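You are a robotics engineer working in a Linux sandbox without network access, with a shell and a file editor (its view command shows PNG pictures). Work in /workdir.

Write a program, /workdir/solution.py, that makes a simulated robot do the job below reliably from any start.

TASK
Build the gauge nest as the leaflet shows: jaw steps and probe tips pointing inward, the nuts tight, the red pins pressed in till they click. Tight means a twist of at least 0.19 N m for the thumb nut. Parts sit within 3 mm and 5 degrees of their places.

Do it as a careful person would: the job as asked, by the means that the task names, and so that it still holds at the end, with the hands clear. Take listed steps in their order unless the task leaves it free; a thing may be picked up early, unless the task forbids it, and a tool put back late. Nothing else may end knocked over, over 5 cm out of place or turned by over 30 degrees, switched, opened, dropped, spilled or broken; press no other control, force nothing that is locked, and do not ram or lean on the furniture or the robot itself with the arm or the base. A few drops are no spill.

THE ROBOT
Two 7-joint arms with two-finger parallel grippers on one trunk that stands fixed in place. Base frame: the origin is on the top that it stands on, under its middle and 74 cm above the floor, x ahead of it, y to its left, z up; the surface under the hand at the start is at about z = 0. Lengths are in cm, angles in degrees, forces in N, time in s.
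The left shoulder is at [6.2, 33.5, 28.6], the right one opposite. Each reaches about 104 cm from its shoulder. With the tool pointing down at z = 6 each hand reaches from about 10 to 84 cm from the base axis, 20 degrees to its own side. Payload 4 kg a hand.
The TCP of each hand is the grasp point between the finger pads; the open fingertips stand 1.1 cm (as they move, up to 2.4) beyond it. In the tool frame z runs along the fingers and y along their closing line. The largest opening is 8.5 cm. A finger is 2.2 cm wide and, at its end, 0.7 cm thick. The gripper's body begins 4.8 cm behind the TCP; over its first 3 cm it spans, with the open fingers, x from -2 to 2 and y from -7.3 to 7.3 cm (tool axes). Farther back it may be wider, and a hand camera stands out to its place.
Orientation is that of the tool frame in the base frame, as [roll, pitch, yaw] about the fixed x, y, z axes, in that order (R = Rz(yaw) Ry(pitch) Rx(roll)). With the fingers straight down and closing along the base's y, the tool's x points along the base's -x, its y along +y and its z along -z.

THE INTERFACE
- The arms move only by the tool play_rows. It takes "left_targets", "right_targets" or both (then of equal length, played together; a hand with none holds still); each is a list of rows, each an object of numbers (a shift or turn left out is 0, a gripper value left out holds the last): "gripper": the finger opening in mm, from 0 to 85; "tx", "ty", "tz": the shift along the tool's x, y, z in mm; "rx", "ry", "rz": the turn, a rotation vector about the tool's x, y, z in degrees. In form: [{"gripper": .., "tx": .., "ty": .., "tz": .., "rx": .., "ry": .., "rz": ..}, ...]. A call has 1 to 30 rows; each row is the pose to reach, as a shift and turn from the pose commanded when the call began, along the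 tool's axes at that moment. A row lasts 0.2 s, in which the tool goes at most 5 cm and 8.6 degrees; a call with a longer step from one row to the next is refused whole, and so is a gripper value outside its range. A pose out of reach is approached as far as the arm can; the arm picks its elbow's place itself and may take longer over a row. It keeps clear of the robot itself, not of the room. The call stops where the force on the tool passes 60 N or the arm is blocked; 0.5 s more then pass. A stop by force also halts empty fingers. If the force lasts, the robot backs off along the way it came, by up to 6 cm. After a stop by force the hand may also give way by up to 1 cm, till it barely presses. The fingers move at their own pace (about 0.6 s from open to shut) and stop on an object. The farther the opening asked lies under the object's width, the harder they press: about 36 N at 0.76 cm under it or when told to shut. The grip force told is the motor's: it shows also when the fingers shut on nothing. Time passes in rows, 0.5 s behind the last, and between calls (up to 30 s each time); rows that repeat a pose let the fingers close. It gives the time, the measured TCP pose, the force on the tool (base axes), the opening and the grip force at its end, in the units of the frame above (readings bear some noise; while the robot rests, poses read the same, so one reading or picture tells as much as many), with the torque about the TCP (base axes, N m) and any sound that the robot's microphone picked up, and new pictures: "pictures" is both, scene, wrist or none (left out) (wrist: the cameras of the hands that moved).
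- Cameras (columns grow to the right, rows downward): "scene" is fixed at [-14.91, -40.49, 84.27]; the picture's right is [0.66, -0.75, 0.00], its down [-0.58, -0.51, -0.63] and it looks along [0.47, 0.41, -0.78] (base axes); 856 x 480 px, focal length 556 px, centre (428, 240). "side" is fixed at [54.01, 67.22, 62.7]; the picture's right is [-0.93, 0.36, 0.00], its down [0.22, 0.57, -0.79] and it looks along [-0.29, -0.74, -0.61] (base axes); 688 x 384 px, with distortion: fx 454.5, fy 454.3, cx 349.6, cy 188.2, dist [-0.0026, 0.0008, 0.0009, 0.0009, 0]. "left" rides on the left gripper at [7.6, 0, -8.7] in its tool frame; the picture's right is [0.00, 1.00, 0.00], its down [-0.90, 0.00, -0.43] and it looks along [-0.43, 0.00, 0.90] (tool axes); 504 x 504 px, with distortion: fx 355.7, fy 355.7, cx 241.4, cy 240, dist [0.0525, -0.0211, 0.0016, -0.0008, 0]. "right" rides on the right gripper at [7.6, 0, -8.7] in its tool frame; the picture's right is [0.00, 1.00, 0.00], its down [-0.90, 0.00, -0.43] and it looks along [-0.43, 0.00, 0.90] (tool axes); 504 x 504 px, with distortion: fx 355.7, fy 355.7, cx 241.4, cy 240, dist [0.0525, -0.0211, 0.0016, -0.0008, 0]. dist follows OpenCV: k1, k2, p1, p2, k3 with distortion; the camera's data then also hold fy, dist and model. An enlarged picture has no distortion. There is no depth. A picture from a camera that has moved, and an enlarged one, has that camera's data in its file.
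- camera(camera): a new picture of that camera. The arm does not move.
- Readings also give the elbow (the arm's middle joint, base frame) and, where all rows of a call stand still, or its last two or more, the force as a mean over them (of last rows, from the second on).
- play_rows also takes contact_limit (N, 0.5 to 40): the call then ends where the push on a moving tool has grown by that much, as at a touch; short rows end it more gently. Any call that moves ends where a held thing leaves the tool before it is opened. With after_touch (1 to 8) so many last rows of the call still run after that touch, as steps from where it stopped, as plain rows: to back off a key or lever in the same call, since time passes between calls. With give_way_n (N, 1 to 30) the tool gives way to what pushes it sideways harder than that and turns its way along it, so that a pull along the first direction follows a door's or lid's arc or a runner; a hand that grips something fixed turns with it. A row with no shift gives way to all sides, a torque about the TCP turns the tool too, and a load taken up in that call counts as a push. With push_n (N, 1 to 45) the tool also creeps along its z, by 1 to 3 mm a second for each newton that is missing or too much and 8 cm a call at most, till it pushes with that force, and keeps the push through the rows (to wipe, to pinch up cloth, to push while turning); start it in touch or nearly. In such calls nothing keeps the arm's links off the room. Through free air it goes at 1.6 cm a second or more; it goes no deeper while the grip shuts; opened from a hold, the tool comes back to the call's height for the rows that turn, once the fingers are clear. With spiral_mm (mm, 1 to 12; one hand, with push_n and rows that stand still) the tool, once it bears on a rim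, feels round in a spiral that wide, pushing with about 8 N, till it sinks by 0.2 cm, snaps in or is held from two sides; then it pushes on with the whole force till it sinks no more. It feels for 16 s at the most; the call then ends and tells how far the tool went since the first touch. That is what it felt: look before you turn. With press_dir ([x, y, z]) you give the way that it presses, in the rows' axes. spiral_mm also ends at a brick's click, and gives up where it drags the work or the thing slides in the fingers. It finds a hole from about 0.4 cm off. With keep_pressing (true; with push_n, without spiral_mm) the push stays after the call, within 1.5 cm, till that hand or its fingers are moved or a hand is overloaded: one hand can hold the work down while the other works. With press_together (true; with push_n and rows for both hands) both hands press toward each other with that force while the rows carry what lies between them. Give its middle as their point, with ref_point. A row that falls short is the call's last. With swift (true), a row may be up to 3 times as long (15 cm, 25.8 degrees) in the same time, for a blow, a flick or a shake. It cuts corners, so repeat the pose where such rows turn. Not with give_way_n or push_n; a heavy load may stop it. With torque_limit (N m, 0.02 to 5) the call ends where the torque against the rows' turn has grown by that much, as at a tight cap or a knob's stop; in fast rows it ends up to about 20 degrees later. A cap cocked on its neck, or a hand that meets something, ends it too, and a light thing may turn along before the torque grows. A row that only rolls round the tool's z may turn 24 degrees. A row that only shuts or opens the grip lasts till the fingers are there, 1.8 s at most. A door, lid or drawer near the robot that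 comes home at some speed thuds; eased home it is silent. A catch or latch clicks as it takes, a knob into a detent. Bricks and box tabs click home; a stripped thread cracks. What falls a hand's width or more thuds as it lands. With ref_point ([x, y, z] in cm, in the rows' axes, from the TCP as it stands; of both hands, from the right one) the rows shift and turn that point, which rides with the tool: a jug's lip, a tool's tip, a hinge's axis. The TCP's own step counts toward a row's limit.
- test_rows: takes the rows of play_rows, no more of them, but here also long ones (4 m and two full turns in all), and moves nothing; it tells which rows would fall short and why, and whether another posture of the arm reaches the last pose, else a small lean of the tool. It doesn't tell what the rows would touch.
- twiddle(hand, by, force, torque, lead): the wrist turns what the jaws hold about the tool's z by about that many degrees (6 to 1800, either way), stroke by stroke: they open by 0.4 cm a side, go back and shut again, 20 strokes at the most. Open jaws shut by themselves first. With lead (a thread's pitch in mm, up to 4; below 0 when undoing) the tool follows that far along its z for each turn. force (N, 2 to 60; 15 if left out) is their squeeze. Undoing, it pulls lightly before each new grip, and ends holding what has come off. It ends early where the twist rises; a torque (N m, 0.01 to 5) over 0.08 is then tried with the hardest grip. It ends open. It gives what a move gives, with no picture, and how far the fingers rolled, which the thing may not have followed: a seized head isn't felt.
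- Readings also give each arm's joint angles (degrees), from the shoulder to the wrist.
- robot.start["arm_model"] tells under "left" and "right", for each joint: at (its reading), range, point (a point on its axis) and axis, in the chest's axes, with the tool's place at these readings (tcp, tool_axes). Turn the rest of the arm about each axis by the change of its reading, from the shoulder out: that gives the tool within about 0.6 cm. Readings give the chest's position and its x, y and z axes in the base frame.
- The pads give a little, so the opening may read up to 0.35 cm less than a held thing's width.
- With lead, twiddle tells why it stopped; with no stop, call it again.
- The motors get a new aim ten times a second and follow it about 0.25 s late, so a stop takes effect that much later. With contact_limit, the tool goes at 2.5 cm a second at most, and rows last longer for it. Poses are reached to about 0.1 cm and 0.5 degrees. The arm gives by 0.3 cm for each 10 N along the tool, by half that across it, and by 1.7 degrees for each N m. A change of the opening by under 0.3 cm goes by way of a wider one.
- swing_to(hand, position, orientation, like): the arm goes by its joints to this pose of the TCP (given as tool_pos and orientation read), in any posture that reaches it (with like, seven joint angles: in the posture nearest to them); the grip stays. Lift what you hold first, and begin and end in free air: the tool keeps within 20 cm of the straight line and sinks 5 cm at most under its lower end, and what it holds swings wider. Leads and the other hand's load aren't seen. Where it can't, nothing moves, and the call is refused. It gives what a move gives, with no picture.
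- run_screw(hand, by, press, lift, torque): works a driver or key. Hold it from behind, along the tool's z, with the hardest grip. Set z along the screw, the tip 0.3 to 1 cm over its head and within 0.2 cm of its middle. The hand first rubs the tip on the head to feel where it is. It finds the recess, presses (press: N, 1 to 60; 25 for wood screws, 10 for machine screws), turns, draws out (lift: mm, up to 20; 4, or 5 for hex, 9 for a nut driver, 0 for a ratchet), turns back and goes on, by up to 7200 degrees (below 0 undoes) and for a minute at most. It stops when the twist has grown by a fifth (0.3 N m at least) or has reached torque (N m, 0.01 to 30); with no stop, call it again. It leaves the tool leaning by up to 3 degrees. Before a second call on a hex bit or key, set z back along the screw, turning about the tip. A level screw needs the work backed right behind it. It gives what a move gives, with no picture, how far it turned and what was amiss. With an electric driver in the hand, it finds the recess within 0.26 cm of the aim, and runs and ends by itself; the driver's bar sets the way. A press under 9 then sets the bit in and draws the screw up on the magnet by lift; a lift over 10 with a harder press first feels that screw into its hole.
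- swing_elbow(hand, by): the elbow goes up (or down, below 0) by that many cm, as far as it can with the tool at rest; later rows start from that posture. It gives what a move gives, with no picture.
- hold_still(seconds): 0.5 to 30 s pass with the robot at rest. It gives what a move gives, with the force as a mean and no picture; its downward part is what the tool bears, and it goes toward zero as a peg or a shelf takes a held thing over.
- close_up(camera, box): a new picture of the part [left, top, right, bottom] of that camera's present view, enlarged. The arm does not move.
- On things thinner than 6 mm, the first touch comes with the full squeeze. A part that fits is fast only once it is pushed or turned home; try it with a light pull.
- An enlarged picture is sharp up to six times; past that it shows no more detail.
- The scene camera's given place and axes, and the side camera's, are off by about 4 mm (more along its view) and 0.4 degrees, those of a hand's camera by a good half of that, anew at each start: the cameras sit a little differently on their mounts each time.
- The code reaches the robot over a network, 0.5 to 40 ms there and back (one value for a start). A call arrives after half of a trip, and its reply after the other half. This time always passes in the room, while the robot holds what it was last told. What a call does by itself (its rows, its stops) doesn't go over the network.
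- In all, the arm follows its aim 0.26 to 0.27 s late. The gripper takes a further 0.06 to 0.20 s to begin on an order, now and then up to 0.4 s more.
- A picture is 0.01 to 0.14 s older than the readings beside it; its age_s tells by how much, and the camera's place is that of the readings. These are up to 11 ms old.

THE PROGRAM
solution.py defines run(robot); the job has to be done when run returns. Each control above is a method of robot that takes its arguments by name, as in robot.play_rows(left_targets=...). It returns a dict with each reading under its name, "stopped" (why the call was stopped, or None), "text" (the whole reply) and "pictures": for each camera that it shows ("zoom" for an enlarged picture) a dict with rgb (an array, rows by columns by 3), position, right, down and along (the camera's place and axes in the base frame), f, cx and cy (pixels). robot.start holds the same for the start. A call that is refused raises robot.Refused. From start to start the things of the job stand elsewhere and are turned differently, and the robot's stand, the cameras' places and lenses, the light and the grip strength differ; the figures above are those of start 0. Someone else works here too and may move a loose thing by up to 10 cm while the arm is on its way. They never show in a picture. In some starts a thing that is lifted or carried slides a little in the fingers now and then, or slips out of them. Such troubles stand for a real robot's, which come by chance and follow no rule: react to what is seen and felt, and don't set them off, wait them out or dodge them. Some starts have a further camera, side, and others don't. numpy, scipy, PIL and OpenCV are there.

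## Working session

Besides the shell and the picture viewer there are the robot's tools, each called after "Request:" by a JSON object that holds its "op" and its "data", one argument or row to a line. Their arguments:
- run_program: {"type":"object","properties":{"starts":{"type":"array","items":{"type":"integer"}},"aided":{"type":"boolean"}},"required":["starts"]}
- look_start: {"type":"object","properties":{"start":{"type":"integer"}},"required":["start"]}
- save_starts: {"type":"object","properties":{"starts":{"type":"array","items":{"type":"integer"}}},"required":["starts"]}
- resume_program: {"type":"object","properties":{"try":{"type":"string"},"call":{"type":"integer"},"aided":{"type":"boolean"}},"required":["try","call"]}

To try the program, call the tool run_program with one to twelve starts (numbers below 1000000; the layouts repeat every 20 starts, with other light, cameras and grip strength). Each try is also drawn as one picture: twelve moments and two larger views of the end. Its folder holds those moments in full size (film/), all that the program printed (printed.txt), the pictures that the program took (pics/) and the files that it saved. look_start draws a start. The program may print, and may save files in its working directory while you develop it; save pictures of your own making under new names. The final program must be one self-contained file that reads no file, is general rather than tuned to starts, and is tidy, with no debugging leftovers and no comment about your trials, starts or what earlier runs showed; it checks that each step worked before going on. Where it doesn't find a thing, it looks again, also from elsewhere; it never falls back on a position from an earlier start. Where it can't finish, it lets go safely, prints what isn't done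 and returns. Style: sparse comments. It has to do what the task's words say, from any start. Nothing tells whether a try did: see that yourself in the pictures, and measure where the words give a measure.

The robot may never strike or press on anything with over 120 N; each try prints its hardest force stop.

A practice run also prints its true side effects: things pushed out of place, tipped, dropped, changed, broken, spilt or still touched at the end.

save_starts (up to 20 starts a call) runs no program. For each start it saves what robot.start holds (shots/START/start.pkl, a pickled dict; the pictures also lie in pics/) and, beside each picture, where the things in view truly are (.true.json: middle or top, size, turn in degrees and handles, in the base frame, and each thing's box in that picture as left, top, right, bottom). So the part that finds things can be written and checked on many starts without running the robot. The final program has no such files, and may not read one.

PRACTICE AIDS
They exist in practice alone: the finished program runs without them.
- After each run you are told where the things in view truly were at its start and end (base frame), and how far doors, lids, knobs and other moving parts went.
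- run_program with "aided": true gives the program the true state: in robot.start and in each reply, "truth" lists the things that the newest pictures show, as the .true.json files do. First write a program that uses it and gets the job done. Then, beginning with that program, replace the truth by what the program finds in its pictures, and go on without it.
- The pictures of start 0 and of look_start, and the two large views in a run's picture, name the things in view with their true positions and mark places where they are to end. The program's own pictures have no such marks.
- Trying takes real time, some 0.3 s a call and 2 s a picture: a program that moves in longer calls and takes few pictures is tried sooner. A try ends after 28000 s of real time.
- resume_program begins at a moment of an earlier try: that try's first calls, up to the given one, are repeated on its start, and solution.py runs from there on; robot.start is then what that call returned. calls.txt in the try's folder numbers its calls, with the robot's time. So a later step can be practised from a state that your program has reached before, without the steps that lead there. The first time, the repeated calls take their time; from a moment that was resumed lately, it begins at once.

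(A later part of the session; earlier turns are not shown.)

```bash
cd /workdir && ls && ls src tools runs 2>/dev/null | head -100 && wc -l src/*.py && ps aux | grep python | grep -v grep | head
```

```text
pics
runs
shots
solution.py
src
src_013
start0
tools
v
runs:
002_start0
003_start19
004_start7
005_start7
006_start7
007_start7
008_start7
009_start0
009_start1
009_start10
009_start11
009_start2
009_start3
009_start4
009_start5
009_start6
009_start7
009_start8
009_start9
010_start7
011_start7
012_start7
013_start0
013_start2
013_start7
013_start9
014_start101
014_start103
014_start104
014_start105
014_start12
014_start13
014_start14
014_start15
014_start16
014_start17
014_start18
014_start19

src:
a_geom.py
b_models.py
c_vision.py
d_arm.py
e_scene.py
f_plan.py
g_job.py
x0.py
x_dev.py

tools:
collect.py
ctx.py
dev.py
drops.py
flip.py
lm.py
meas.py
mk.py
mock.py
mont.py
plates.json
rec.py
sub.py
survey009.py
t4.py
t5.py
truth.py
   230 src/a_geom.py
   170 src/b_models.py
   286 src/c_vision.py
   155 src/d_arm.py
   281 src/e_scene.py
   297 src/f_plan.py
   446 src/g_job.py
    94 src/x0.py
   150 src/x_dev.py
  2109 total
```

```bash
cd /workdir && cat src/a_geom.py src/b_models.py
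```

```text
"""Builds the gauge nest: cone, jaws, thumb nuts, probes, locking pins.

Lengths are in cm and angles in degrees. A pose is a 4x4 matrix.
"""
import collections
import contextlib
import functools
import itertools
import math

import cv2
import numpy as np
from scipy import ndimage
from scipy.spatial import cKDTree
from scipy.spatial.transform import Rotation

X, Y, Z = np.eye(3)


# ---------------------------------------------------------------- poses

def unit(v):
    v = np.asarray(v, float)
    return v / (np.linalg.norm(v, axis=-1, keepdims=True) + 1e-12)


def rot(axis, angle):
    x, y, z = unit(axis)
    k = np.array([[0, -z, y], [z, 0, -x], [-y, x, 0]])
    a = math.radians(angle)
    return np.eye(3) + math.sin(a) * k + (1 - math.cos(a)) * k @ k


def pose(p=(0, 0, 0), R=None):
    T = np.eye(4)
    T[:3, 3] = p
    if R is not None:
        T[:3, :3] = R
    return T


def turn(axis, angle):
    return pose(R=rot(axis, angle))


def inv(T):
    return pose(-T[:3, :3].T @ T[:3, 3], T[:3, :3].T)


def apply(T, P):
    return np.asarray(P, float) @ T[:3, :3].T + T[:3, 3]


def shifted(T, d):
    return pose(T[:3, 3] + d, T[:3, :3])


def nudge(v):
    """Pose of a shift v[:3] and a rotation vector v[3:] in radians."""
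    return pose(v[:3], Rotation.from_rotvec(v[3:]).as_matrix())


def rotvec(R):
    return Rotation.from_matrix(R).as_rotvec(degrees=True)


def angle_between(a, b):
    return math.degrees(math.acos(np.clip(unit(a) @ unit(b), -1, 1)))


def align(a, b):
    """The smallest rotation that takes direction a to direction b."""
    axis = np.cross(unit(a), unit(b))
    if np.linalg.norm(axis) < 1e-6:
        axis = np.cross(a, X if abs(unit(a)[0]) < 0.9 else Y)
    return rot(axis, angle_between(a, b))


def heading(v):
    return math.degrees(math.atan2(v[1], v[0]))


def polar(r, angle, z=0.0):
    return np.array([r * math.cos(math.radians(angle)), r * math.sin(math.radians(angle)), z])


def wrap(a):
    return (a + 180) % 360 - 180


def norm(v):
    return float(np.linalg.norm(v))


# ---------------------------------------------------------------- solids

class Shape:
    """A union of convex pieces, with the edges that show in a picture."""

    def __init__(self, step=0.25):
        self.step = step
        self.pieces, self.tints, self.hulls, self.cones = [], [], [], []
        self.points, self.tangents = np.zeros((0, 3)), np.zeros((0, 3))
        self.marks = []

    def _piece(self, normals, anchors, corners, tint, T):
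        n = unit(normals) @ T[:3, :3].T
        self.pieces.append((n, np.sum(n * apply(T, anchors), 1)))
        self.hulls.append(apply(T, corners))
        self.tints.append(tint)
        self.centres = np.array([h.mean(0) for h in self.hulls])
        self.radii = np.array([np.linalg.norm(h - c, axis=1).max() for h, c in zip(self.hulls, self.centres)])
        self.reach = float((np.linalg.norm(self.centres, axis=1) + self.radii).max())

    def _edge(self, P, tangents, T, flat):
        """A flat edge shows without a corner, as the rim of a hole or an inlay does."""
        self.marks += range(len(self.points), len(self.points) + len(P) * flat)
        self.points = np.vstack([self.points, apply(T, P)])
        self.tangents = np.vstack([self.tangents, unit(tangents) @ T[:3, :3].T])

    def _count(self, length, least):
        return max(least, int(length / self.step))

    def line(self, a, b, T=np.eye(4), flat=False):
        a, b = np.asarray(a, float), np.asarray(b, float)
        n = self._count(norm(b - a), 1)
        self._edge(a + np.outer((np.arange(n) + 0.5) / n, b - a), np.tile(b - a, (n, 1)), T, flat)
        return self

    def ring(self, r, z, T=np.eye(4), flat=False):
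        n = min(self._count(6.3 * r, 12), 120)
        a = np.arange(n) * 2 * math.pi / n
        c, s = np.cos(a), np.sin(a)
        self._edge(np.c_[r * c, r * s, np.full(n, z)], np.c_[-s, c, 0 * a], T, flat)
        return self

    def prism(self, x0, x1, section, tint, T=np.eye(4), edges=True):
        """A convex (y, z) section drawn out along x."""
        s = np.array(section, float)
        d = np.roll(s, -1, 0) - s
        n = np.c_[d[:, 1], -d[:, 0]]
        n *= np.sign(np.sum(n * (s - s.mean(0)), 1))[:, None]
        a, b = np.c_[np.full(len(s), x0), s], np.c_[np.full(len(s), x1), s]
        self._piece(np.vstack([np.c_[np.zeros(len(s)), n], -X, X]), np.vstack([a, a[0], b[0]]),
                    np.vstack([a, b]), tint, T)
        for i in range(len(s) if edges else 0):
            self.line(a[i], b[i], T).line(a[i - 1], a[i], T).line(b[i - 1], b[i], T)
        return self

    def box(self, x, y, z, tint, T=np.eye(4), edges=True):
        return self.prism(*x, [(y[0], z[0]), (y[1], z[0]), (y[1], z[1]), (y[0], z[1])], tint, T, edges)

    def lathe(self, profile, tint, T=np.eye(4), edges=True, sides=20):
        """A convex (radius, z) profile turned about z."""
        a = np.arange(sides) * 2 * math.pi / sides
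        out = np.c_[np.cos(a), np.sin(a), 0 * a]
        normals, anchors = [[-Z, Z]], [[Z * profile[0][1], Z * profile[-1][1]]]
        for (r0, z0), (r1, z1) in zip(profile, profile[1:]):
            normals.append(out * (z1 - z0) + Z * (r0 - r1))
            anchors.append(out * r0 + Z * z0)
            if edges:
                self.cones.append((T, r0, z0, r1, z1, self._count(z1 - z0, 1)))
        self._piece(np.vstack(normals), np.vstack(anchors), np.vstack([out * r + Z * z for r, z in profile]), tint, T)
        for r, z in profile if edges else ():
            self.ring(r, z, T)
        return self

    def outline(self, eye):
        """Points on all edges and contours, with their tangents, for a camera at eye."""
        P, D = [self.points], [self.tangents]
        for T, r0, z0, r1, z1, n in self.cones:
            e = apply(inv(T), eye)
            c = (r0 + (r1 - r0) * (e[2] - z0) / (z1 - z0)) / (math.hypot(e[0], e[1]) + 1e-9)
            for side in (-1, 1):
                a = heading(e) + side * math.degrees(math.acos(np.clip(c, -1, 1)))
                p0, p1 = apply(T, [polar(r0, a, z0), polar(r1, a, z1)])
                P.append(p0 + np.outer((np.arange(n) + 0.5) / n, p1 - p0))
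                D.append(np.tile(unit(p1 - p0) * (abs(c) < 0.97), (n, 1)))
        return np.vstack(P), np.vstack(D)

    def cast(self, eye, rays):
        """Distance, piece and normal of the first hit along each unit ray."""
        far = np.full(len(rays), np.inf)
        piece, normal = np.full(len(rays), -1), np.zeros((len(rays), 3))
        to = self.centres - eye
        near = np.sum(to * to, 1) - (rays @ to.T) ** 2 < self.radii ** 2 * 1.1
        for k in np.flatnonzero(near.any(0)):
            n, d = self.pieces[k]
            i = np.flatnonzero(near[:, k])
            rate = rays[i] @ n.T + 1e-12
            t = (d - n @ eye) / rate
            ins = np.where(rate < 0, t, -np.inf)
            enter = ins.max(1)
            hit = (enter < np.where(rate > 0, t, np.inf).min(1)) & (enter > 0) & (enter < far[i])
            far[i[hit]], piece[i[hit]], normal[i[hit]] = enter[hit], k, n[ins.argmax(1)[hit]]
        return far, piece, normal

    def seen(self, eye):
        """The edge points that show to a camera at eye, a small step across each, and the tints on both sides."""
        P, along = self.outline(eye)
        far = np.linalg.norm(P - eye, axis=1)
        side = np.cross(unit(P - eye), along)
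        ok = np.linalg.norm(side, axis=1) > 0.3
        side = 0.025 * unit(side)
        hit, piece, normal = (a.reshape(2, len(P), *a.shape[1:])
                              for a in self.cast(eye, unit(np.vstack([P + side, P - side]) - eye)))
        hit, tint = np.minimum(hit, 1e3), np.array(self.tints + [-1])[piece]
        sharp = (abs(hit[0] - hit[1]) > 0.3) | (np.sum(normal[0] * normal[1], 1) < 0.85) | (tint[0] != tint[1])
        sharp[self.marks] = True
        ok &= sharp & (hit.max(0) > far - 0.12) & (hit.min(0) < far + 0.3)
        return P[ok], side[ok], tint[:, ok]

    def bounds(self):
        corners = np.vstack(self.hulls)
        return np.array([corners.min(0), corners.max(0)])

    def skin(self):
        """Points spread over the edges and the round sides."""
        return np.vstack([self.points] + [self.outline(polar(99, a))[0][len(self.points)::2] for a in (0, 45, 90, 135)])

    def gaps(self, P, slack, limit):
        """For each nearby piece, its least distance from the points less their slack."""
        out = []
        near = np.linalg.norm(P[:, None] - self.centres, axis=2) - slack[:, None] < self.radii + limit
        for k in np.flatnonzero(near.any(0)):
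            n, d = self.pieces[k]
            out.append(((P[near[:, k]] @ n.T - d).max(1) - slack[near[:, k]]).min())
        return out


# ---------------------------------------------------------------- the kit

MAT, DISC, METAL, DARK, RED, GOLD, BLUE, CAP, ANY = range(9)
PLATE_TOP, PLATE_RADIUS, STUD_RADIUS = 1.2, 12.2, 6.41
JAW_HOLE = -1.03


def plate_shape():
    s = Shape(0.3).lathe([(PLATE_RADIUS, 0), (PLATE_RADIUS, PLATE_TOP)], DISC, edges=False, sides=48)
    s.ring(PLATE_RADIUS - 0.03, PLATE_TOP, flat=True)
    s.lathe([(0.59, PLATE_TOP), (0.59, 3.0), (0.46, 3.17)], METAL)
    s.box((-11.3, -9.7), (-2.8, 2.8), (1.1, PLATE_TOP + 0.01), ANY, edges=False)
    for side in (-1, 1):
        s.box((-1.25, 1.25), (11.5, 14.7), (0, 0.5), METAL, turn(Z, 90 + 90 * side), edges=False)
    for angle in (0, 120, 240):
        T = turn(Z, angle)
        for x0, x1 in ((5.57, 6.35), (8.92, 9.4), (9.93, 11.66)):
            s.box((x0, x1), (-1.03, 0.91), (PLATE_TOP, 2.88), DARK, T)
            for k, outer in ((-1, 1.03), (1, 0.91)):
                wall = [(0.635, 2.88), (outer, 2.88), (outer, 3.78), (0.8, 3.78), (0.635, 3.53)]
                s.prism(x0, x1, [(k * y, z) for y, z in wall], DARK, T)
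        s.lathe([(0.61, PLATE_TOP), (0.61, 4.1)], DARK, T @ pose([11.07, 1.25, 0]))
        T = turn(Z, angle + 60)
        for k in (-1, 1):
            rail = [(1.05, PLATE_TOP), (1.49, PLATE_TOP), (1.49, 1.8), (1.19, 1.8), (1.05, 1.55)]
            s.prism(3.61, 7.8, [(k * y, z) for y, z in rail], DARK, T)
        s.lathe([(0.285, PLATE_TOP), (0.285, 4.15), (0.2, 4.3)], METAL, T @ pose([STUD_RADIUS, 0, 0]))
    return s


def cone_shape():
    s = Shape(0.2).lathe([(2.7, 0), (2.7, 2.55), (1.32, 3.6)], BLUE, sides=32)
    return s.lathe([(1.3, 3.6), (1.3, 5.05), (1.15, 5.2)], BLUE)


def jaw_shape():
    """The step is at the +x end."""
    s = Shape(0.15).box((-2.4, 1.28), (-0.98, 0.98), (0, 1.8), METAL)
    s.box((1.28, 2.36), (-0.98, 0.98), (0, 1.0), METAL)
    for z, y in ((0, -0.63), (1.8, 0.63)):
        s.ring(0.38, z, pose([JAW_HOLE, 0, 0]), flat=True).line((1.35, y, 1.0), (2.3, y, 1.0), flat=True)
    seam = [(1.28, -0.98, 0.95), (1.28, -0.98, 0), (1.28, 0.98, 0), (1.28, 0.98, 0.95)]
    for a, b in zip(seam, seam[1:]):
        s.line(a, b, flat=True)
    return s


def nut_shape():
    s = Shape(0.12).lathe([(0.73, 0), (0.73, 0.65)], GOLD).lathe([(1.21, 0.65), (1.21, 1.72)], GOLD)
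    return s.ring(0.37, 1.72, flat=True).ring(0.37, 0, flat=True)


def probe_shape():
    """The red tip is at the +z end."""
    s = Shape(0.15).lathe([(0.4, -4.4), (0.55, -4.2), (0.56, -3.23)], CAP)
    s.lathe([(0.6, -3.23), (0.6, 3.16)], METAL).lathe([(0.835, -1.32), (0.835, -0.93)], METAL)
    return s.lathe([(0.335, 3.16), (0.29, 3.85)], DARK).lathe([(0.19, 3.85), (0.19, 4.22), (0.06, 4.33)], RED)


def pin_shape():
    s = Shape(0.1).lathe([(0.18, 0), (0.27, 0.12), (0.27, 1.35)], METAL)
    return s.lathe([(1.1, 1.35), (1.1, 1.69)], RED).lathe([(0.745, 1.69), (0.745, 2.87), (0.62, 3.0)], RED)


def stand_shape():
    s = Shape(0.4).box((-6.2, 6.2), (-1.8, 1.8), (0, 0.6), DARK)
    for x in (-4, 0, 4):
        s.lathe([(0.85, 0.6), (0.85, 2.5)], DARK, pose([x, 0, 0]))
    return s


def rest_shape():
    s = Shape(0.5).box((-5.5, 5.5), (-6.2, 6.2), (0, 0.8), DARK)
    for y in (-2.2, 2.2):
        s.box((-4.9, 4.9), (y - 0.45, y + 0.45), (0.8, 2.5), DARK, edges=False)
    return s


def leaflet_shape():
    """An easel whose front foot lies along x, leaning back toward +y."""
    s = Shape(1.0).prism(-21, 21, [(0, 0), (0.3, 0), (1.1, 1.6), (0.8, 1.6)], METAL)
    s.prism(-21, 21, [(0.8, 1.6), (1.1, 1.6), (13.6, 26.5), (13.3, 26.5)], ANY)
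    return s.prism(-21, 21, [(0.3, 0), (19.3, 0), (19.3, 0.3), (13.6, 26.5)], ANY, edges=False)


SHAPES = dict(plate=plate_shape(), cone=cone_shape(), jaw=jaw_shape(), nut=nut_shape(), probe=probe_shape(),
              pin=pin_shape(), stand=stand_shape(), rest=rest_shape(), leaflet=leaflet_shape())


Seat = collections.namedtuple('Seat', 'kind index')
COUNT = dict(cone=1, jaw=3, nut=3, probe=3, pin=3, stand=1, rest=1)
PARTS = ('cone', 'jaw', 'nut', 'probe', 'pin')
ROUND = ('cone', 'nut', 'probe', 'pin')
SEATS = [Seat(kind, i) for kind in PARTS for i in range(COUNT[kind])]


def seat_pose(seat):
    """A part's place on the plate."""
    cradle, stud = turn(Z, 120 * seat.index), turn(Z, 120 * seat.index + 60) @ pose([STUD_RADIUS, 0, PLATE_TOP])
    return dict(cone=pose([0, 0, PLATE_TOP]), jaw=stud @ turn(Z, 180) @ pose([-JAW_HOLE, 0, 0]),
                nut=stud @ pose([0, 0, 1.8]), probe=cradle @ pose([8.535, 0, 3.48]) @ turn(Y, -90),
                pin=cradle @ pose([11.07, 1.25, 2.78]))[seat.kind]


class Thing:
    def __init__(self, kind, T, shape=None):
        self.kind, self.T, self.shape = kind, T, shape or SHAPES[kind]
        self.views, self.score, self.seat, self.fast, self.setbacks, self.moves = [], 0.0, None, False, 0, 0
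        self.centre, self.size = self.shape.bounds.mean(0), np.ptp(self.shape.bounds, axis=0).max() / 2

    @property
    def middle(self):
        return apply(self.T, self.centre)


def gaps(P, slack, things):
    """For each thing near the points, its pieces' distances from them."""
    out, slack = [], np.zeros(len(P)) + slack
    for thing in things:
        local = apply(inv(thing.T), P)
        near = np.linalg.norm(local, axis=1) - slack < thing.shape.reach + 1.5
        if near.any():
            out.append(thing.shape.gaps(local[near], slack[near], 1.5))
    return [np.array(g) for g in out if g]


def least(found):
    return min((g.min() for g in found), default=1.5)


# ---------------------------------------------------------------- the robot's body

def fingertip(opening):
    """How far the fingers reach beyond the TCP."""
    return math.sqrt(5.7 ** 2 - (opening / 2 - 0.6) ** 2) - 3.28


@functools.lru_cache(None)
def hand_shape(opening):
    h, tip = opening / 2, fingertip(opening)
    s = Shape(0.4)
    for k in (-1, 1):
        for x, section in ((1.1, [(h, tip), (h + 0.75, tip), (h + 0.75, tip - 3.8), (h, tip - 3.8)]),
                           (0.7, [(h, tip - 0.65), (h + 1.42, tip - 0.65), (h + 1.42, tip - 4), (h, tip - 4)])):
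            s.prism(-x, x, [(k * y, z) for y, z in section], ANY)
    s.step = 1.0
    for k in (-1, 1):
        for x, section in ((1.4, [(h + 0.1, tip - 3.9), (h + 1.5, tip - 3.9), (h + 3.2, tip - 4.8),
                                  (h + 3.2, tip - 5.8), (h + 0.1, tip - 5.8)]),
                           (2.0, [(h + 0.1, tip - 5.2), (h + 3.2, tip - 5.4), (7.3, -8.5), (0.6, -9.5)])):
            s.prism(-x, x, [(k * y, z) for y, z in section], ANY)
    s.box((-2, 2), (-4.3, 4.3), (-10, -4.8), ANY).box((-5.5, -3.2), (-2, 2), (-12.5, -8.4), ANY)
    s.box((-3.8, 3.8), (-3.8, 3.8), (-17, -8), ANY).box((3.8, 8.3), (-4.7, 4.7), (-17, -14), ANY)
    for y in (-1.4, 1.4):
        corners = [(6.3, y, -9.3), (8.8, y, -8.2), (10.2, y, -10.7), (7.5, y, -11.9)]
        for i in range(4):
            s.line(corners[i - 1], corners[i])
    return s


def rod(shape, a, b, radius):
    a, b = np.asarray(a, float), np.asarray(b, float)
    return shape.lathe([(radius, 0), (radius, norm(b - a))], ANY, pose(a, align(Z, b - a)), edges=False, sides=12)


def mast_shape():
    s = rod(rod(Shape(), (0, 0, 0), (0, 0, 8), 4.7), (0, 0, 8), (-32, 0, 90), 2.4)
    return s.box((-13.5, 7.5), (-3, 3), (7.5, 11), ANY, edges=False)
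```

```bash
cd /workdir && cat src/c_vision.py src/d_arm.py
```

```text
# ---------------------------------------------------------------- pictures

SECTORS = 12


def ramp(v, low, high):
    return np.clip((v - low) / (high - low), 0, 1)


def chroma(rgb):
    """Log red over green, log blue over green, log green."""
    r, g, b = np.log(cv2.GaussianBlur(rgb, (0, 0), 1.0) + 10).transpose(2, 0, 1)
    return np.stack([r - g, b - g, g])


def mat_colour(rgb):
    c = chroma(rgb)
    green = (c[0] < -0.12) & (c[1] < -0.03)
    return np.median(c[:, green], 1) if green.mean() > 0.1 else None


def tint_layers(rgb, mat):
    """How well each pixel suits each tint, judged against the colour of the mat."""
    u, v, level = chroma(rgb) - (mat + [0.26, 0.17, 0]).astype(np.float32)[:, None, None]
    green, yellow = ramp(-2.7 * u - 1.76 * v, 0.35, 0.65), 0.55 * u - 0.84 * v
    red = ramp(u, 0.12, 0.3) * ramp(u + v, -0.05, 0.05)
    blue = ramp(v, 0.15, 0.3)
    cap = ramp(yellow, 0.05, 0.1) * ramp(-u, 0.06, 0.12) * (v > -0.45)
    gold = ramp(yellow, 0.12, 0.25) * (1 - cap) * (1 - red)
    plain = 1 - np.max([red, blue, cap, gold], 0)
    metal = plain * (1 - green)
    dark = metal * ramp(-level, 0.2, 0.6)
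    gold = np.maximum(gold, 0.5 * (rgb[..., :2].min(2) > 240))
    return np.float32([plain * green, metal, metal, dark, red, gold, blue, cap, np.ones_like(red)])


@functools.lru_cache(None)
def templates(kind):
    """How a thing looks from all sides, in cm as complex numbers: its edge points and normals, and tinted spots."""
    shape, found = SHAPES[kind], []
    heights = np.linspace(-0.993, 0.993, 150)[:150 if kind in PARTS else 30]
    sights = [polar(math.sqrt(1 - z * z), 137.5 * k, z) for k, z in enumerate(heights)]
    if kind in ROUND:
        sights = [rot(Y, a) @ Z for a in (range(42, 139, 12) if kind == 'probe' else range(0, 181, 12))]
    far = 22 if kind in PARTS else 36
    grid = np.stack(np.meshgrid(*[np.linspace(-1, 1, 51) * shape.reach] * 2, [far]), -1).reshape(-1, 3)
    for sight in sights:
        R, eye = align(sight, Z), shape.bounds.mean(0) - far * sight
        P, side, _ = shape.seen(eye)
        edge, beside, spots = (far * (q[:, 0] + 1j * q[:, 1]) / q[:, 2]
                               for q in ((P - eye) @ R.T, (P + side - eye) @ R.T, grid))
        tint = np.array(shape.tints + [-1])[shape.cast(eye, unit(grid) @ R)[1]]
        groups = [np.flatnonzero(tint == t) for t in set(tint) - {-1}]
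        i = spread(np.arange(len(P)), 48)
        j = np.hstack([spread(group, round(3 * len(group) ** 0.25)) for group in groups])
        found.append((R, edge[i], (beside - edge)[i], len(P) * shape.step, spots[j], tint[j]))
    return found


def spread(items, n):
    return items[(np.arange(0.5, n) * len(items) / n).astype(int)]


def sector(normal):
    return np.rint(np.angle(normal) * SECTORS / math.pi).astype(int) % SECTORS


class View:
    """One undistorted picture of a hand camera, and what is believed to be in it."""

    def __init__(self, picture, arm, body):
        u, _, v = np.linalg.svd(np.c_[picture['right'], picture['down'], picture['along']])
        self.given, self.arm, self.body = pose(picture['position'], u @ v), arm, body
        self.f, self.centre = picture['f'], np.array([picture['cx'], picture['cy']]) - 0.4
        self.rgb = picture['rgb'].astype(np.float32)
        self.size = len(self.rgb)
        self.relief = cv2.GaussianBlur(np.sqrt(self.rgb + 4), (0, 0), 0.8)
        if arm.mat is None:
            arm.mat = mat_colour(self.rgb)
        self.like = tint_layers(self.rgb, np.array([-0.26, -0.17, 5.0]) if arm.mat is None else arm.mat)

    @property
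    def camera(self):
        return self.given @ self.arm.mount

    @property
    def eye(self):
        return self.camera[:3, 3]

    def project(self, P):
        q = apply(inv(self.camera), P)
        return q[..., :2] / np.maximum(q[..., 2:], 1e-3) * self.f + self.centre

    def rays(self, uv):
        q = (np.asarray(uv, float) - self.centre) / self.f
        return unit(np.concatenate([q, np.ones_like(q[..., :1])], -1)) @ self.camera[:3, :3].T

    def at_height(self, uv, z):
        rays = self.rays(uv)
        return self.eye + rays * (z - self.eye[2]) / np.minimum(rays[..., 2:], -1e-3)

    def inside(self, uv, border=0):
        return ((uv >= border) & (uv <= self.size - 1 - border)).all(-1)

    def read(self, layer, uv):
        """Values of a layer of any resolution at picture coordinates."""
        i = np.clip((uv + 0.5) * (len(layer) / self.size), 0, len(layer) - 1).astype(int)
        return layer[i[..., 1], i[..., 0]]

    def grid(self):
        steps = np.arange(0.5, self.size, 2)
        return np.stack(np.meshgrid(steps, steps), -1)

    def render(self, things):
        """Half-size layers: the distance, tint and index of the nearest known thing."""
        shape = (self.size // 2,) * 2
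        self.things = []
        self.depth, self.tint, self.owner = np.full(shape, 1e3, np.float32), np.full(shape, MAT), np.full(shape, -1)
        self.bundle = self.rays(self.grid()).reshape(-1, 3)
        for thing in self.body + things:
            self.draw(thing)

    def draw(self, thing):
        eye = apply(inv(thing.T), self.eye)
        to = thing.T[:3, 3] - self.eye
        i = np.flatnonzero(to @ to - (self.bundle @ to) ** 2 < thing.shape.reach ** 2)
        far, piece, _ = thing.shape.cast(eye, self.bundle[i] @ thing.T[:3, :3])
        front = far < self.depth.flat[i]
        i = i[front]
        self.depth.flat[i], self.owner.flat[i] = far[front], len(self.things)
        self.tint.flat[i] = np.array(thing.shape.tints)[piece[front]]
        self.things.append(thing)

    def hidden(self, P, thing, border=0):
        """Which points lie behind something other than the thing."""
        uv, far = self.project(P), np.linalg.norm(P - self.eye, axis=-1)
        own = self.things.index(thing) if thing in self.things else -2
        out = ~self.inside(uv, 4)
        for d in ((0, 0), (-1, -1), (-1, 1), (1, -1), (1, 1))[:5 if border else 1]:
            at = uv + np.multiply(d, border)
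            out |= (self.read(self.depth, at) < far - 0.6) & (self.read(self.owner, at) != own)
        return out

    def edges(self, thing, T):
        """Visible edge points of a thing at pose T, their normals in the picture and the tints on both sides."""
        P, side, tint = thing.shape.seen(apply(inv(T), self.eye))
        W = apply(T, P)
        ok = ~self.hidden(W, thing, 3)
        return W[ok], unit(self.project(apply(T, P + side)[ok]) - self.project(W[ok])), tint[:, ok]

    def snap(self, uv, normals, tints, span):
        """Offset along each normal to the likeliest edge within the span, its strength and its colour match."""
        s = np.arange(-span - 1, span + 1.01, 0.5)
        line = (uv[:, None] + normals[:, None] * s[:, None]).astype(np.float32)
        across = np.c_[-normals[:, 1], normals[:, 0]][:, None].astype(np.float32)
        profile = sum(cv2.remap(self.relief, line + k * across, None, cv2.INTER_LINEAR,
                                borderMode=cv2.BORDER_REPLICATE) for k in (-1.5, 0, 1.5)) / 3
        slope, s = np.linalg.norm(profile[:, 2:] - profile[:, :-2], axis=2), s[1:-1]
        peaks = slope[:, 1:-1] * ((slope[:, 1:-1] >= slope[:, 2:]) & (slope[:, 1:-1] >= slope[:, :-2]))
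        match = 1
        for tint, other, way in ((tints[0], tints[1], 1), (tints[1], tints[0], -1)):
            x, y = np.rint(line[:, 2:-2] + 2.5 * way * normals[:, None]).clip(0, self.size - 1).astype(int).T
            like = self.like[np.where(tint < 0, other, tint), y, x]
            match = match * np.where(tint < 0, 1 - 0.7 * like, 0.15 + 0.85 * like).T
        i = np.arange(len(uv))
        k = (np.sqrt(peaks) * (0.1 + match) * np.exp(-0.5 * (s[1:-1] / span) ** 2)).argmax(1)
        a, b, c = slope[i, k], slope[i, k + 1], slope[i, k + 2]
        return s[k + 1] + 0.25 * np.clip((a - c) / (a - 2 * b + c - 1e-9), -2, 2), peaks[i, k], match[i, k]

    def patch(self, thing, T, cell):
        """A grid of picture points over the thing at pose T, with its distance and tint at each."""
        uv = self.project(apply(T, np.vstack(thing.shape.hulls))).clip(-self.size, 2 * self.size)
        grid = np.stack(np.meshgrid(*(np.arange(a, b + cell, cell) for a, b in zip(uv.min(0), uv.max(0)))), -1)
        far, piece, _ = thing.shape.cast(apply(inv(T), self.eye), self.rays(grid).reshape(-1, 3) @ T[:3, :3])
        return grid, far.reshape(grid.shape[:2]), np.array(thing.shape.tints + [-1])[piece].reshape(grid.shape[:2])

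    def pixels(self, length, P):
        return length * self.f / max(apply(inv(self.camera), P)[2], 5)

    def judge(self, thing, T):
        """How much of the thing at pose T is in sight, how well it matches, and the length of edge that it explains."""
        grid, far, tint = self.patch(thing, T, self.pixels(thing.shape.step, T[:3, 3]))
        uv, far, tint = grid[tint >= 0], far[tint >= 0], tint[tint >= 0]
        shown = ~self.hidden(self.eye + self.rays(uv) * far[:, None], thing)
        W, normals, tints = self.edges(thing, T)
        if shown.sum() < 10 or len(W) < 10:
            return 0.0, 0.0, 0.0
        groups = [np.maximum(self.read(self.like[t], uv[shown & (tint == t)]), 0.4 * (t == METAL)) for t in set(tint[shown])]
        colour = np.average([g.mean() for g in groups], weights=[len(g) ** 0.3 for g in groups])
        near, uv = max(1.2, self.pixels(0.06, T[:3, 3])), self.project(W)
        offset, strength, _ = self.snap(uv, normals, tints, math.ceil(2 * near))
        support = ramp(strength, 0.1, 0.45) * np.exp(-0.5 * (offset / near) ** 2)
        spots = (uv + offset[:, None] * normals) / self.pixels(thing.shape.step, T[:3, 3])
        shared = np.maximum(1 - cKDTree(spots).query(spots, 6)[0], 0).sum(1)
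        length = (support / shared - 0.4 * (1 - support)).sum() * thing.shape.step
        return shown.mean(), support.mean() * colour, length * colour

    def ridges(self):
        """Picture points on edges, with their normals and strengths."""
        slope = cv2.Sobel(self.relief, -1, 1, 0) / 8 + 1j * cv2.Sobel(self.relief, -1, 0, 1) / 8
        slope = np.sqrt((slope ** 2).sum(2))
        on = cv2.Canny(np.int16(100 * slope.real), np.int16(100 * slope.imag), 12, 25, L2gradient=True) > 0
        return np.argwhere(on)[:, ::-1] * 1.0, unit(np.c_[slope[on].real, slope[on].imag]), ramp(abs(slope[on]), 0, 0.5)

    def bare(self, uv):
        """Which picture points should show nothing but the mat or the plate's face."""
        return self.read(ndimage.binary_erosion(self.tint <= DISC, iterations=2), uv)

    def match(self, kind, middle, count):
        """Poses of a thing near a point, in any attitude, that suit the edges and colours in the picture."""
        thing, distance = Thing(kind, np.eye(4)), norm(middle - self.eye)
        cell, facing = 0.06 + 0.022 * thing.size, align(Z, middle - self.eye)
        span, half = int(0.9 * thing.size / cell), int(2.3 * thing.size / cell)
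        uv, normals, strength = self.ridges
        at, beside = (distance / cell * (q[:, 0] + 1j * q[:, 1]) / q[:, 2]
                      for q in (self.rays(uv) @ facing, self.rays(uv + normals) @ facing))
        ok = np.maximum(abs(at.real), abs(at.imag)) < half
        x, y = (np.rint(a[ok] + half).astype(int) for a in (at.real, at.imag))
        edges = np.zeros((SECTORS, 2 * half + 1, 2 * half + 1), np.float32)
        np.maximum.at(edges, (sector(beside - at)[ok], y, x), (strength * (0.6 + 0.4 * self.bare(uv)))[ok])
        edges = np.maximum(edges, 0.75 * ndimage.maximum_filter1d(edges, 3, 0, mode='wrap'))
        edges = np.max([k * ndimage.maximum_filter(edges, (1, n, n)) for k, n in ((1, 1), (0.9, 3), (0.5, 5))], 0)
        grid = np.stack(np.meshgrid(*[np.arange(-half, half + 1) * cell] * 2, [distance]), -1)[:, :, 0]
        uv = self.project(self.eye + grid @ facing.T)
        layers = np.uint8(100 * np.concatenate([edges, [self.read(like, uv) for like in self.like]]))
        windows = np.lib.stride_tricks.sliding_window_view(layers, (2 * span + 1,) * 2, (1, 2))
        rolls = np.arange(0, 360, 15 if thing.size < 3 else 6)
        spin, found = np.exp(1j * np.radians(rolls))[:, None], []

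        def mean(layer, points):
            x, y = (np.rint(a / cell + half - span).astype(int) for a in (points.real, points.imag))
            return windows[layer, y, x].sum(1, dtype=np.uint16) / (100.0 * points.shape[1])

        for R, edge, normal, length, spots, tints in templates(kind):
            score = mean(sector(normal * spin), edge * spin) * (0.2 + mean(SECTORS + tints, spots * spin))
            k, y, x = np.unravel_index(score.argmax(), score.shape)
            ray = unit([x - span, y - span, distance / cell])
            T = pose(self.eye + distance * facing @ ray, facing @ align(Z, ray) @ rot(Z, rolls[k]) @ R)
            found.append((score.max() * length ** 0.25, T @ pose(-thing.centre)))
        return [T for _, T in sorted(found, key=lambda f: -f[0])[:count]]


def fit(thing, T, views, sigma, spans, axes=np.eye(3), prior=None, arm=None):
    """The pose near T at which the thing's edges meet those in the views.

    sigma is the trust in the prior pose, as shifts (cm) and turns (degrees) about the given axes.
    spans are the search distances of the rounds, in cm. With an arm, its camera mount is fitted too.
    """
    prior = T if prior is None else prior
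    scale = np.r_[1, 1, 1, [math.pi / 180] * 3]
    sigma = np.r_[np.multiply(sigma, scale), np.array([0.3, 0.3, 0.4, 0.5, 0.5, 0.5]) * scale * (1 if arm else 1e-5)]
    middle = thing.centre
    for span in spans:
        centre, rows = apply(T, middle), []
        for view in views:
            W, normals, tints = view.edges(thing, T)
            if len(W) < 5:
                continue
            C = view.camera
            q = apply(inv(C), W)
            pixel = q[:, 2] / view.f
            reach = max(1.5, span / pixel.mean())
            offset, strength, match = view.snap(view.project(W), normals, tints, math.ceil(2 * reach) / 2)
            g = np.c_[normals, -np.sum(normals * q[:, :2], 1) / q[:, 2]]
            w = g @ C[:3, :3].T
            weight = ramp(strength, 0.1, 0.9) * (0.2 + match) / (0.04 + pixel) ** 2
            rows.append(np.c_[w @ axes, np.cross(W - centre, w) @ axes, -g, -np.cross(q, g),
                              offset * pixel, weight, reach * pixel])
        if not rows:
            break
        rows = np.vstack(rows)
        J, error, weight, reach = rows[:, :12], rows[:, 12], rows[:, 13], rows[:, 14]
        mount = arm.mount if arm else np.eye(4)
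        drift = np.r_[(centre - apply(prior, middle)) @ axes, np.radians(rotvec(T[:3, :3] @ prior[:3, :3].T)) @ axes,
                      mount[:3, 3], np.radians(rotvec(mount[:3, :3]))]
        step = np.zeros(12)
        for tolerance in (1.0, 0.6, 0.4, 0.3, 0.3):
            w = weight / (1 + ((error - J @ step) / (tolerance * reach)) ** 2) ** 2
            step = np.linalg.solve(J.T @ (J * w[:, None]) + np.diag(sigma ** -2), J.T @ (w * error) - drift / sigma ** 2)
        T = pose(centre) @ nudge(np.r_[axes @ step[:3], axes @ step[3:6]]) @ pose(-centre) @ T
        if arm:
            arm.mount = arm.mount @ nudge(step[6:])
    return T


# ---------------------------------------------------------------- arms

UPPER_ARM, FOREARM, WRIST = 42.1, 31.4, 30.95
DOWN = np.diag([-1.0, 1.0, -1.0])
LENS, SIGHT = np.array([7.6, 0, -8.7]), unit([-0.43, 0, 0.9])


class Trouble(Exception):
    """A step went wrong; looking again and retrying may mend it."""


class Defeat(Exception):
    """The job cannot be finished."""


class Link:
    """The robot with its latest readings."""

    def __init__(self, robot):
        self.robot, self.reply, self.clicked = robot, robot.start, False

    def call(self, control, **arguments):
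        try:
            reply = getattr(self.robot, control)(**arguments)
        except self.robot.Refused as refusal:
            raise Trouble(f'{control} was refused: {refusal}')
        if 'left_tool_pos' in reply:
            self.reply = reply
        self.clicked |= 'snap' in reply['text'] or 'click' in reply['text']
        return reply


class Arm:
    def __init__(self, link, name):
        self.link, self.name, self.side = link, name, 1 if name == 'left' else -1
        self.shoulder = np.array([6, 33 * self.side, 28.6])
        self.column = Thing('robot', np.eye(4), rod(Shape(), self.shoulder * [1, 1, 0], self.shoulder + 5 * Z, 4.9))
        self.aim, self.mount, self.mat, self.nest = self.tool, np.eye(4), None, None
        self.held, self.hold, self.width = None, None, 0.0
        self.home = self.facing((32, 53, 34), -60, 10) if self.side > 0 else self.facing((34, -38, 46), 0, 10)

    def reading(self, key):
        return np.array(self.link.reply[f'{self.name}_{key}'], float)

    @property
    def tool(self):
        return pose(self.reading('tool_pos'), Rotation.from_euler('xyz', self.reading('orientation'), True).as_matrix())

    @property
    def joints(self):
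        return self.reading('joint angles')

    @property
    def opening(self):
        return float(np.clip(self.reading('gripper_width'), 0, 8.5))

    @property
    def parked(self):
        return np.allclose(self.aim, self.home)

    def facing(self, p, roll, tilt):
        """A downward tool pose at p. At roll 0 the camera is on the far side; tilt turns it to look straight down."""
        return pose(p, rot(Z, heading(p - self.shoulder) + 180 + roll) @ DOWN @ rot(Y, tilt))

    def solve(self, T):
        """Joint angles with the elbow up for a tool pose, or None."""
        w = T[:3, 3] - WRIST * T[:3, 2] - self.shoulder
        d, azimuth = norm(w), heading(w)
        if not 26.8 < d < 72 or abs(azimuth) > 135:
            return None
        elbow = 180 - math.degrees(math.acos((UPPER_ARM ** 2 + FOREARM ** 2 - d * d) / (2 * UPPER_ARM * FOREARM)))
        lift = angle_between(w, Z) - math.degrees(math.acos((UPPER_ARM ** 2 + d * d - FOREARM ** 2) / (2 * UPPER_ARM * d)))
        M = (rot(Z, azimuth) @ rot(Y, lift + elbow)).T @ T[:3, :3] @ rot(Z, 180)
        a, b, c = heading(M[:, 2]), angle_between(M[:, 2], Z), heading([-M[2, 0], M[2, 1]])
        if abs(a) > 90:
            a, b, c = wrap(a + 180), -b, wrap(c + 180)
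        if abs(b) > 110 or abs(c) > 160 or lift < -20:
            return None
        return np.array([-self.side * azimuth, lift, 0, elbow, self.side * a, b, self.side * c])

    def forward(self, q):
        """Elbow, wrist and tool pose for joint angles."""
        R = rot(Z, -self.side * q[0]) @ rot(Y, q[1])
        elbow = self.shoulder + UPPER_ARM * R[:, 2]
        R = R @ rot(Z, self.side * q[2]) @ rot(Y, q[3])
        wrist = elbow + FOREARM * R[:, 2]
        R = R @ rot(Z, self.side * q[4]) @ rot(Y, q[5]) @ rot(Z, self.side * q[6] + 180)
        return elbow, wrist, pose(wrist + WRIST * R[:, 2], R)

    def limbs(self, q, radii, end):
        """Upper arm, forearm and wrist as rods, up to a place on the tool's axis."""
        elbow, wrist, tool = self.forward(q)
        joints, links = [self.shoulder, elbow, wrist, apply(tool, end * Z)], Shape()
        for a, b, radius in zip(joints, joints[1:], radii):
            rod(links, a, b, radius)
        return Thing('robot', np.eye(4), links)

    def body(self):
        hand = Thing('robot', self.tool, hand_shape(round(self.opening, 1)))
        return [self.limbs(self.joints, (6, 5.5, 4.5), -16), hand, self.column]

    def envelope(self, q, opening):
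        """Points of the hand and arm, each with the room that it needs around it."""
        elbow, wrist, tool = self.forward(q)
        hand = hand_shape(round(opening, 1)).points
        joints = [(self.shoulder + elbow) / 2, elbow, wrist, apply(tool, [0, 0, -19])]
        spine = np.vstack([np.linspace(a, b, 7) for a, b in zip(joints, joints[1:])])
        slack = np.clip(0.1 * (fingertip(opening) - hand[:, 2] - 1.5), 0, 0.8)
        return np.vstack([apply(tool, hand), spine]), np.r_[slack, np.full(len(spine), 5.5)]

    def moved(self, reply, target):
        """Books a finished move, and notices a lost load."""
        self.aim = self.tool if reply['stopped'] or target is None else target
        if self.held and (self.opening < self.width - 0.6 or 'left the' in (reply['stopped'] or '')):
            raise Trouble(f'the {self.held.kind} slipped out')
        return reply

    def play(self, rows, target, **options):
        return self.moved(self.link.call('play_rows', **{f'{self.name}_targets': rows}, **options), target)

    def rows(self, poses):
        steps = [inv(self.aim) @ T for T in poses]
        return [dict(zip(('tx', 'ty', 'tz', 'rx', 'ry', 'rz'), np.r_[10 * D[:3, 3], rotvec(D[:3, :3])].tolist()))
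                for D in steps]

    def line(self, T, step=3.0, **options):
        """A straight move. True if it got there."""
        D = inv(self.aim) @ T
        shift, spin = D[:3, 3], np.radians(rotvec(D[:3, :3]))
        n = int(np.clip(math.ceil(max(norm(shift) / step, norm(spin) / 0.12)), 1, 30))
        reply = self.play(self.rows([self.aim @ nudge(np.r_[shift, spin] * (k + 1) / n) for k in range(n)]), T, **options)
        if norm(self.tool[:3, 3] - T[:3, 3]) > 0.6:
            self.aim = self.tool
            return False
        return not reply['stopped']

    def rise(self, height, step=3.0):
        return self.line(shifted(self.aim, height * Z), step)

    def swing(self, T):
        orientation = Rotation.from_matrix(T[:3, :3]).as_euler('xyz', True)
        reply = self.link.call('swing_to', hand=self.name, position=T[:3, 3].tolist(),
                               orientation=orientation.tolist(), like=self.solve(T).tolist())
        if self.moved(reply, T)['stopped'] or norm(self.tool[:3, 3] - T[:3, 3]) > 1:
            self.aim = self.tool
            raise Trouble(f'the {self.name} arm did not get through')

    def fingers(self, opening):
        self.play([{'gripper': float(np.clip(10 * opening, 0, 85))}], self.aim)

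    def push(self, force, rows=8, **options):
        """Presses straight down."""
        return self.play([{'tz': 0}] * rows, None, push_n=force, press_dir=(-self.aim[2, :3]).tolist(), **options)
```

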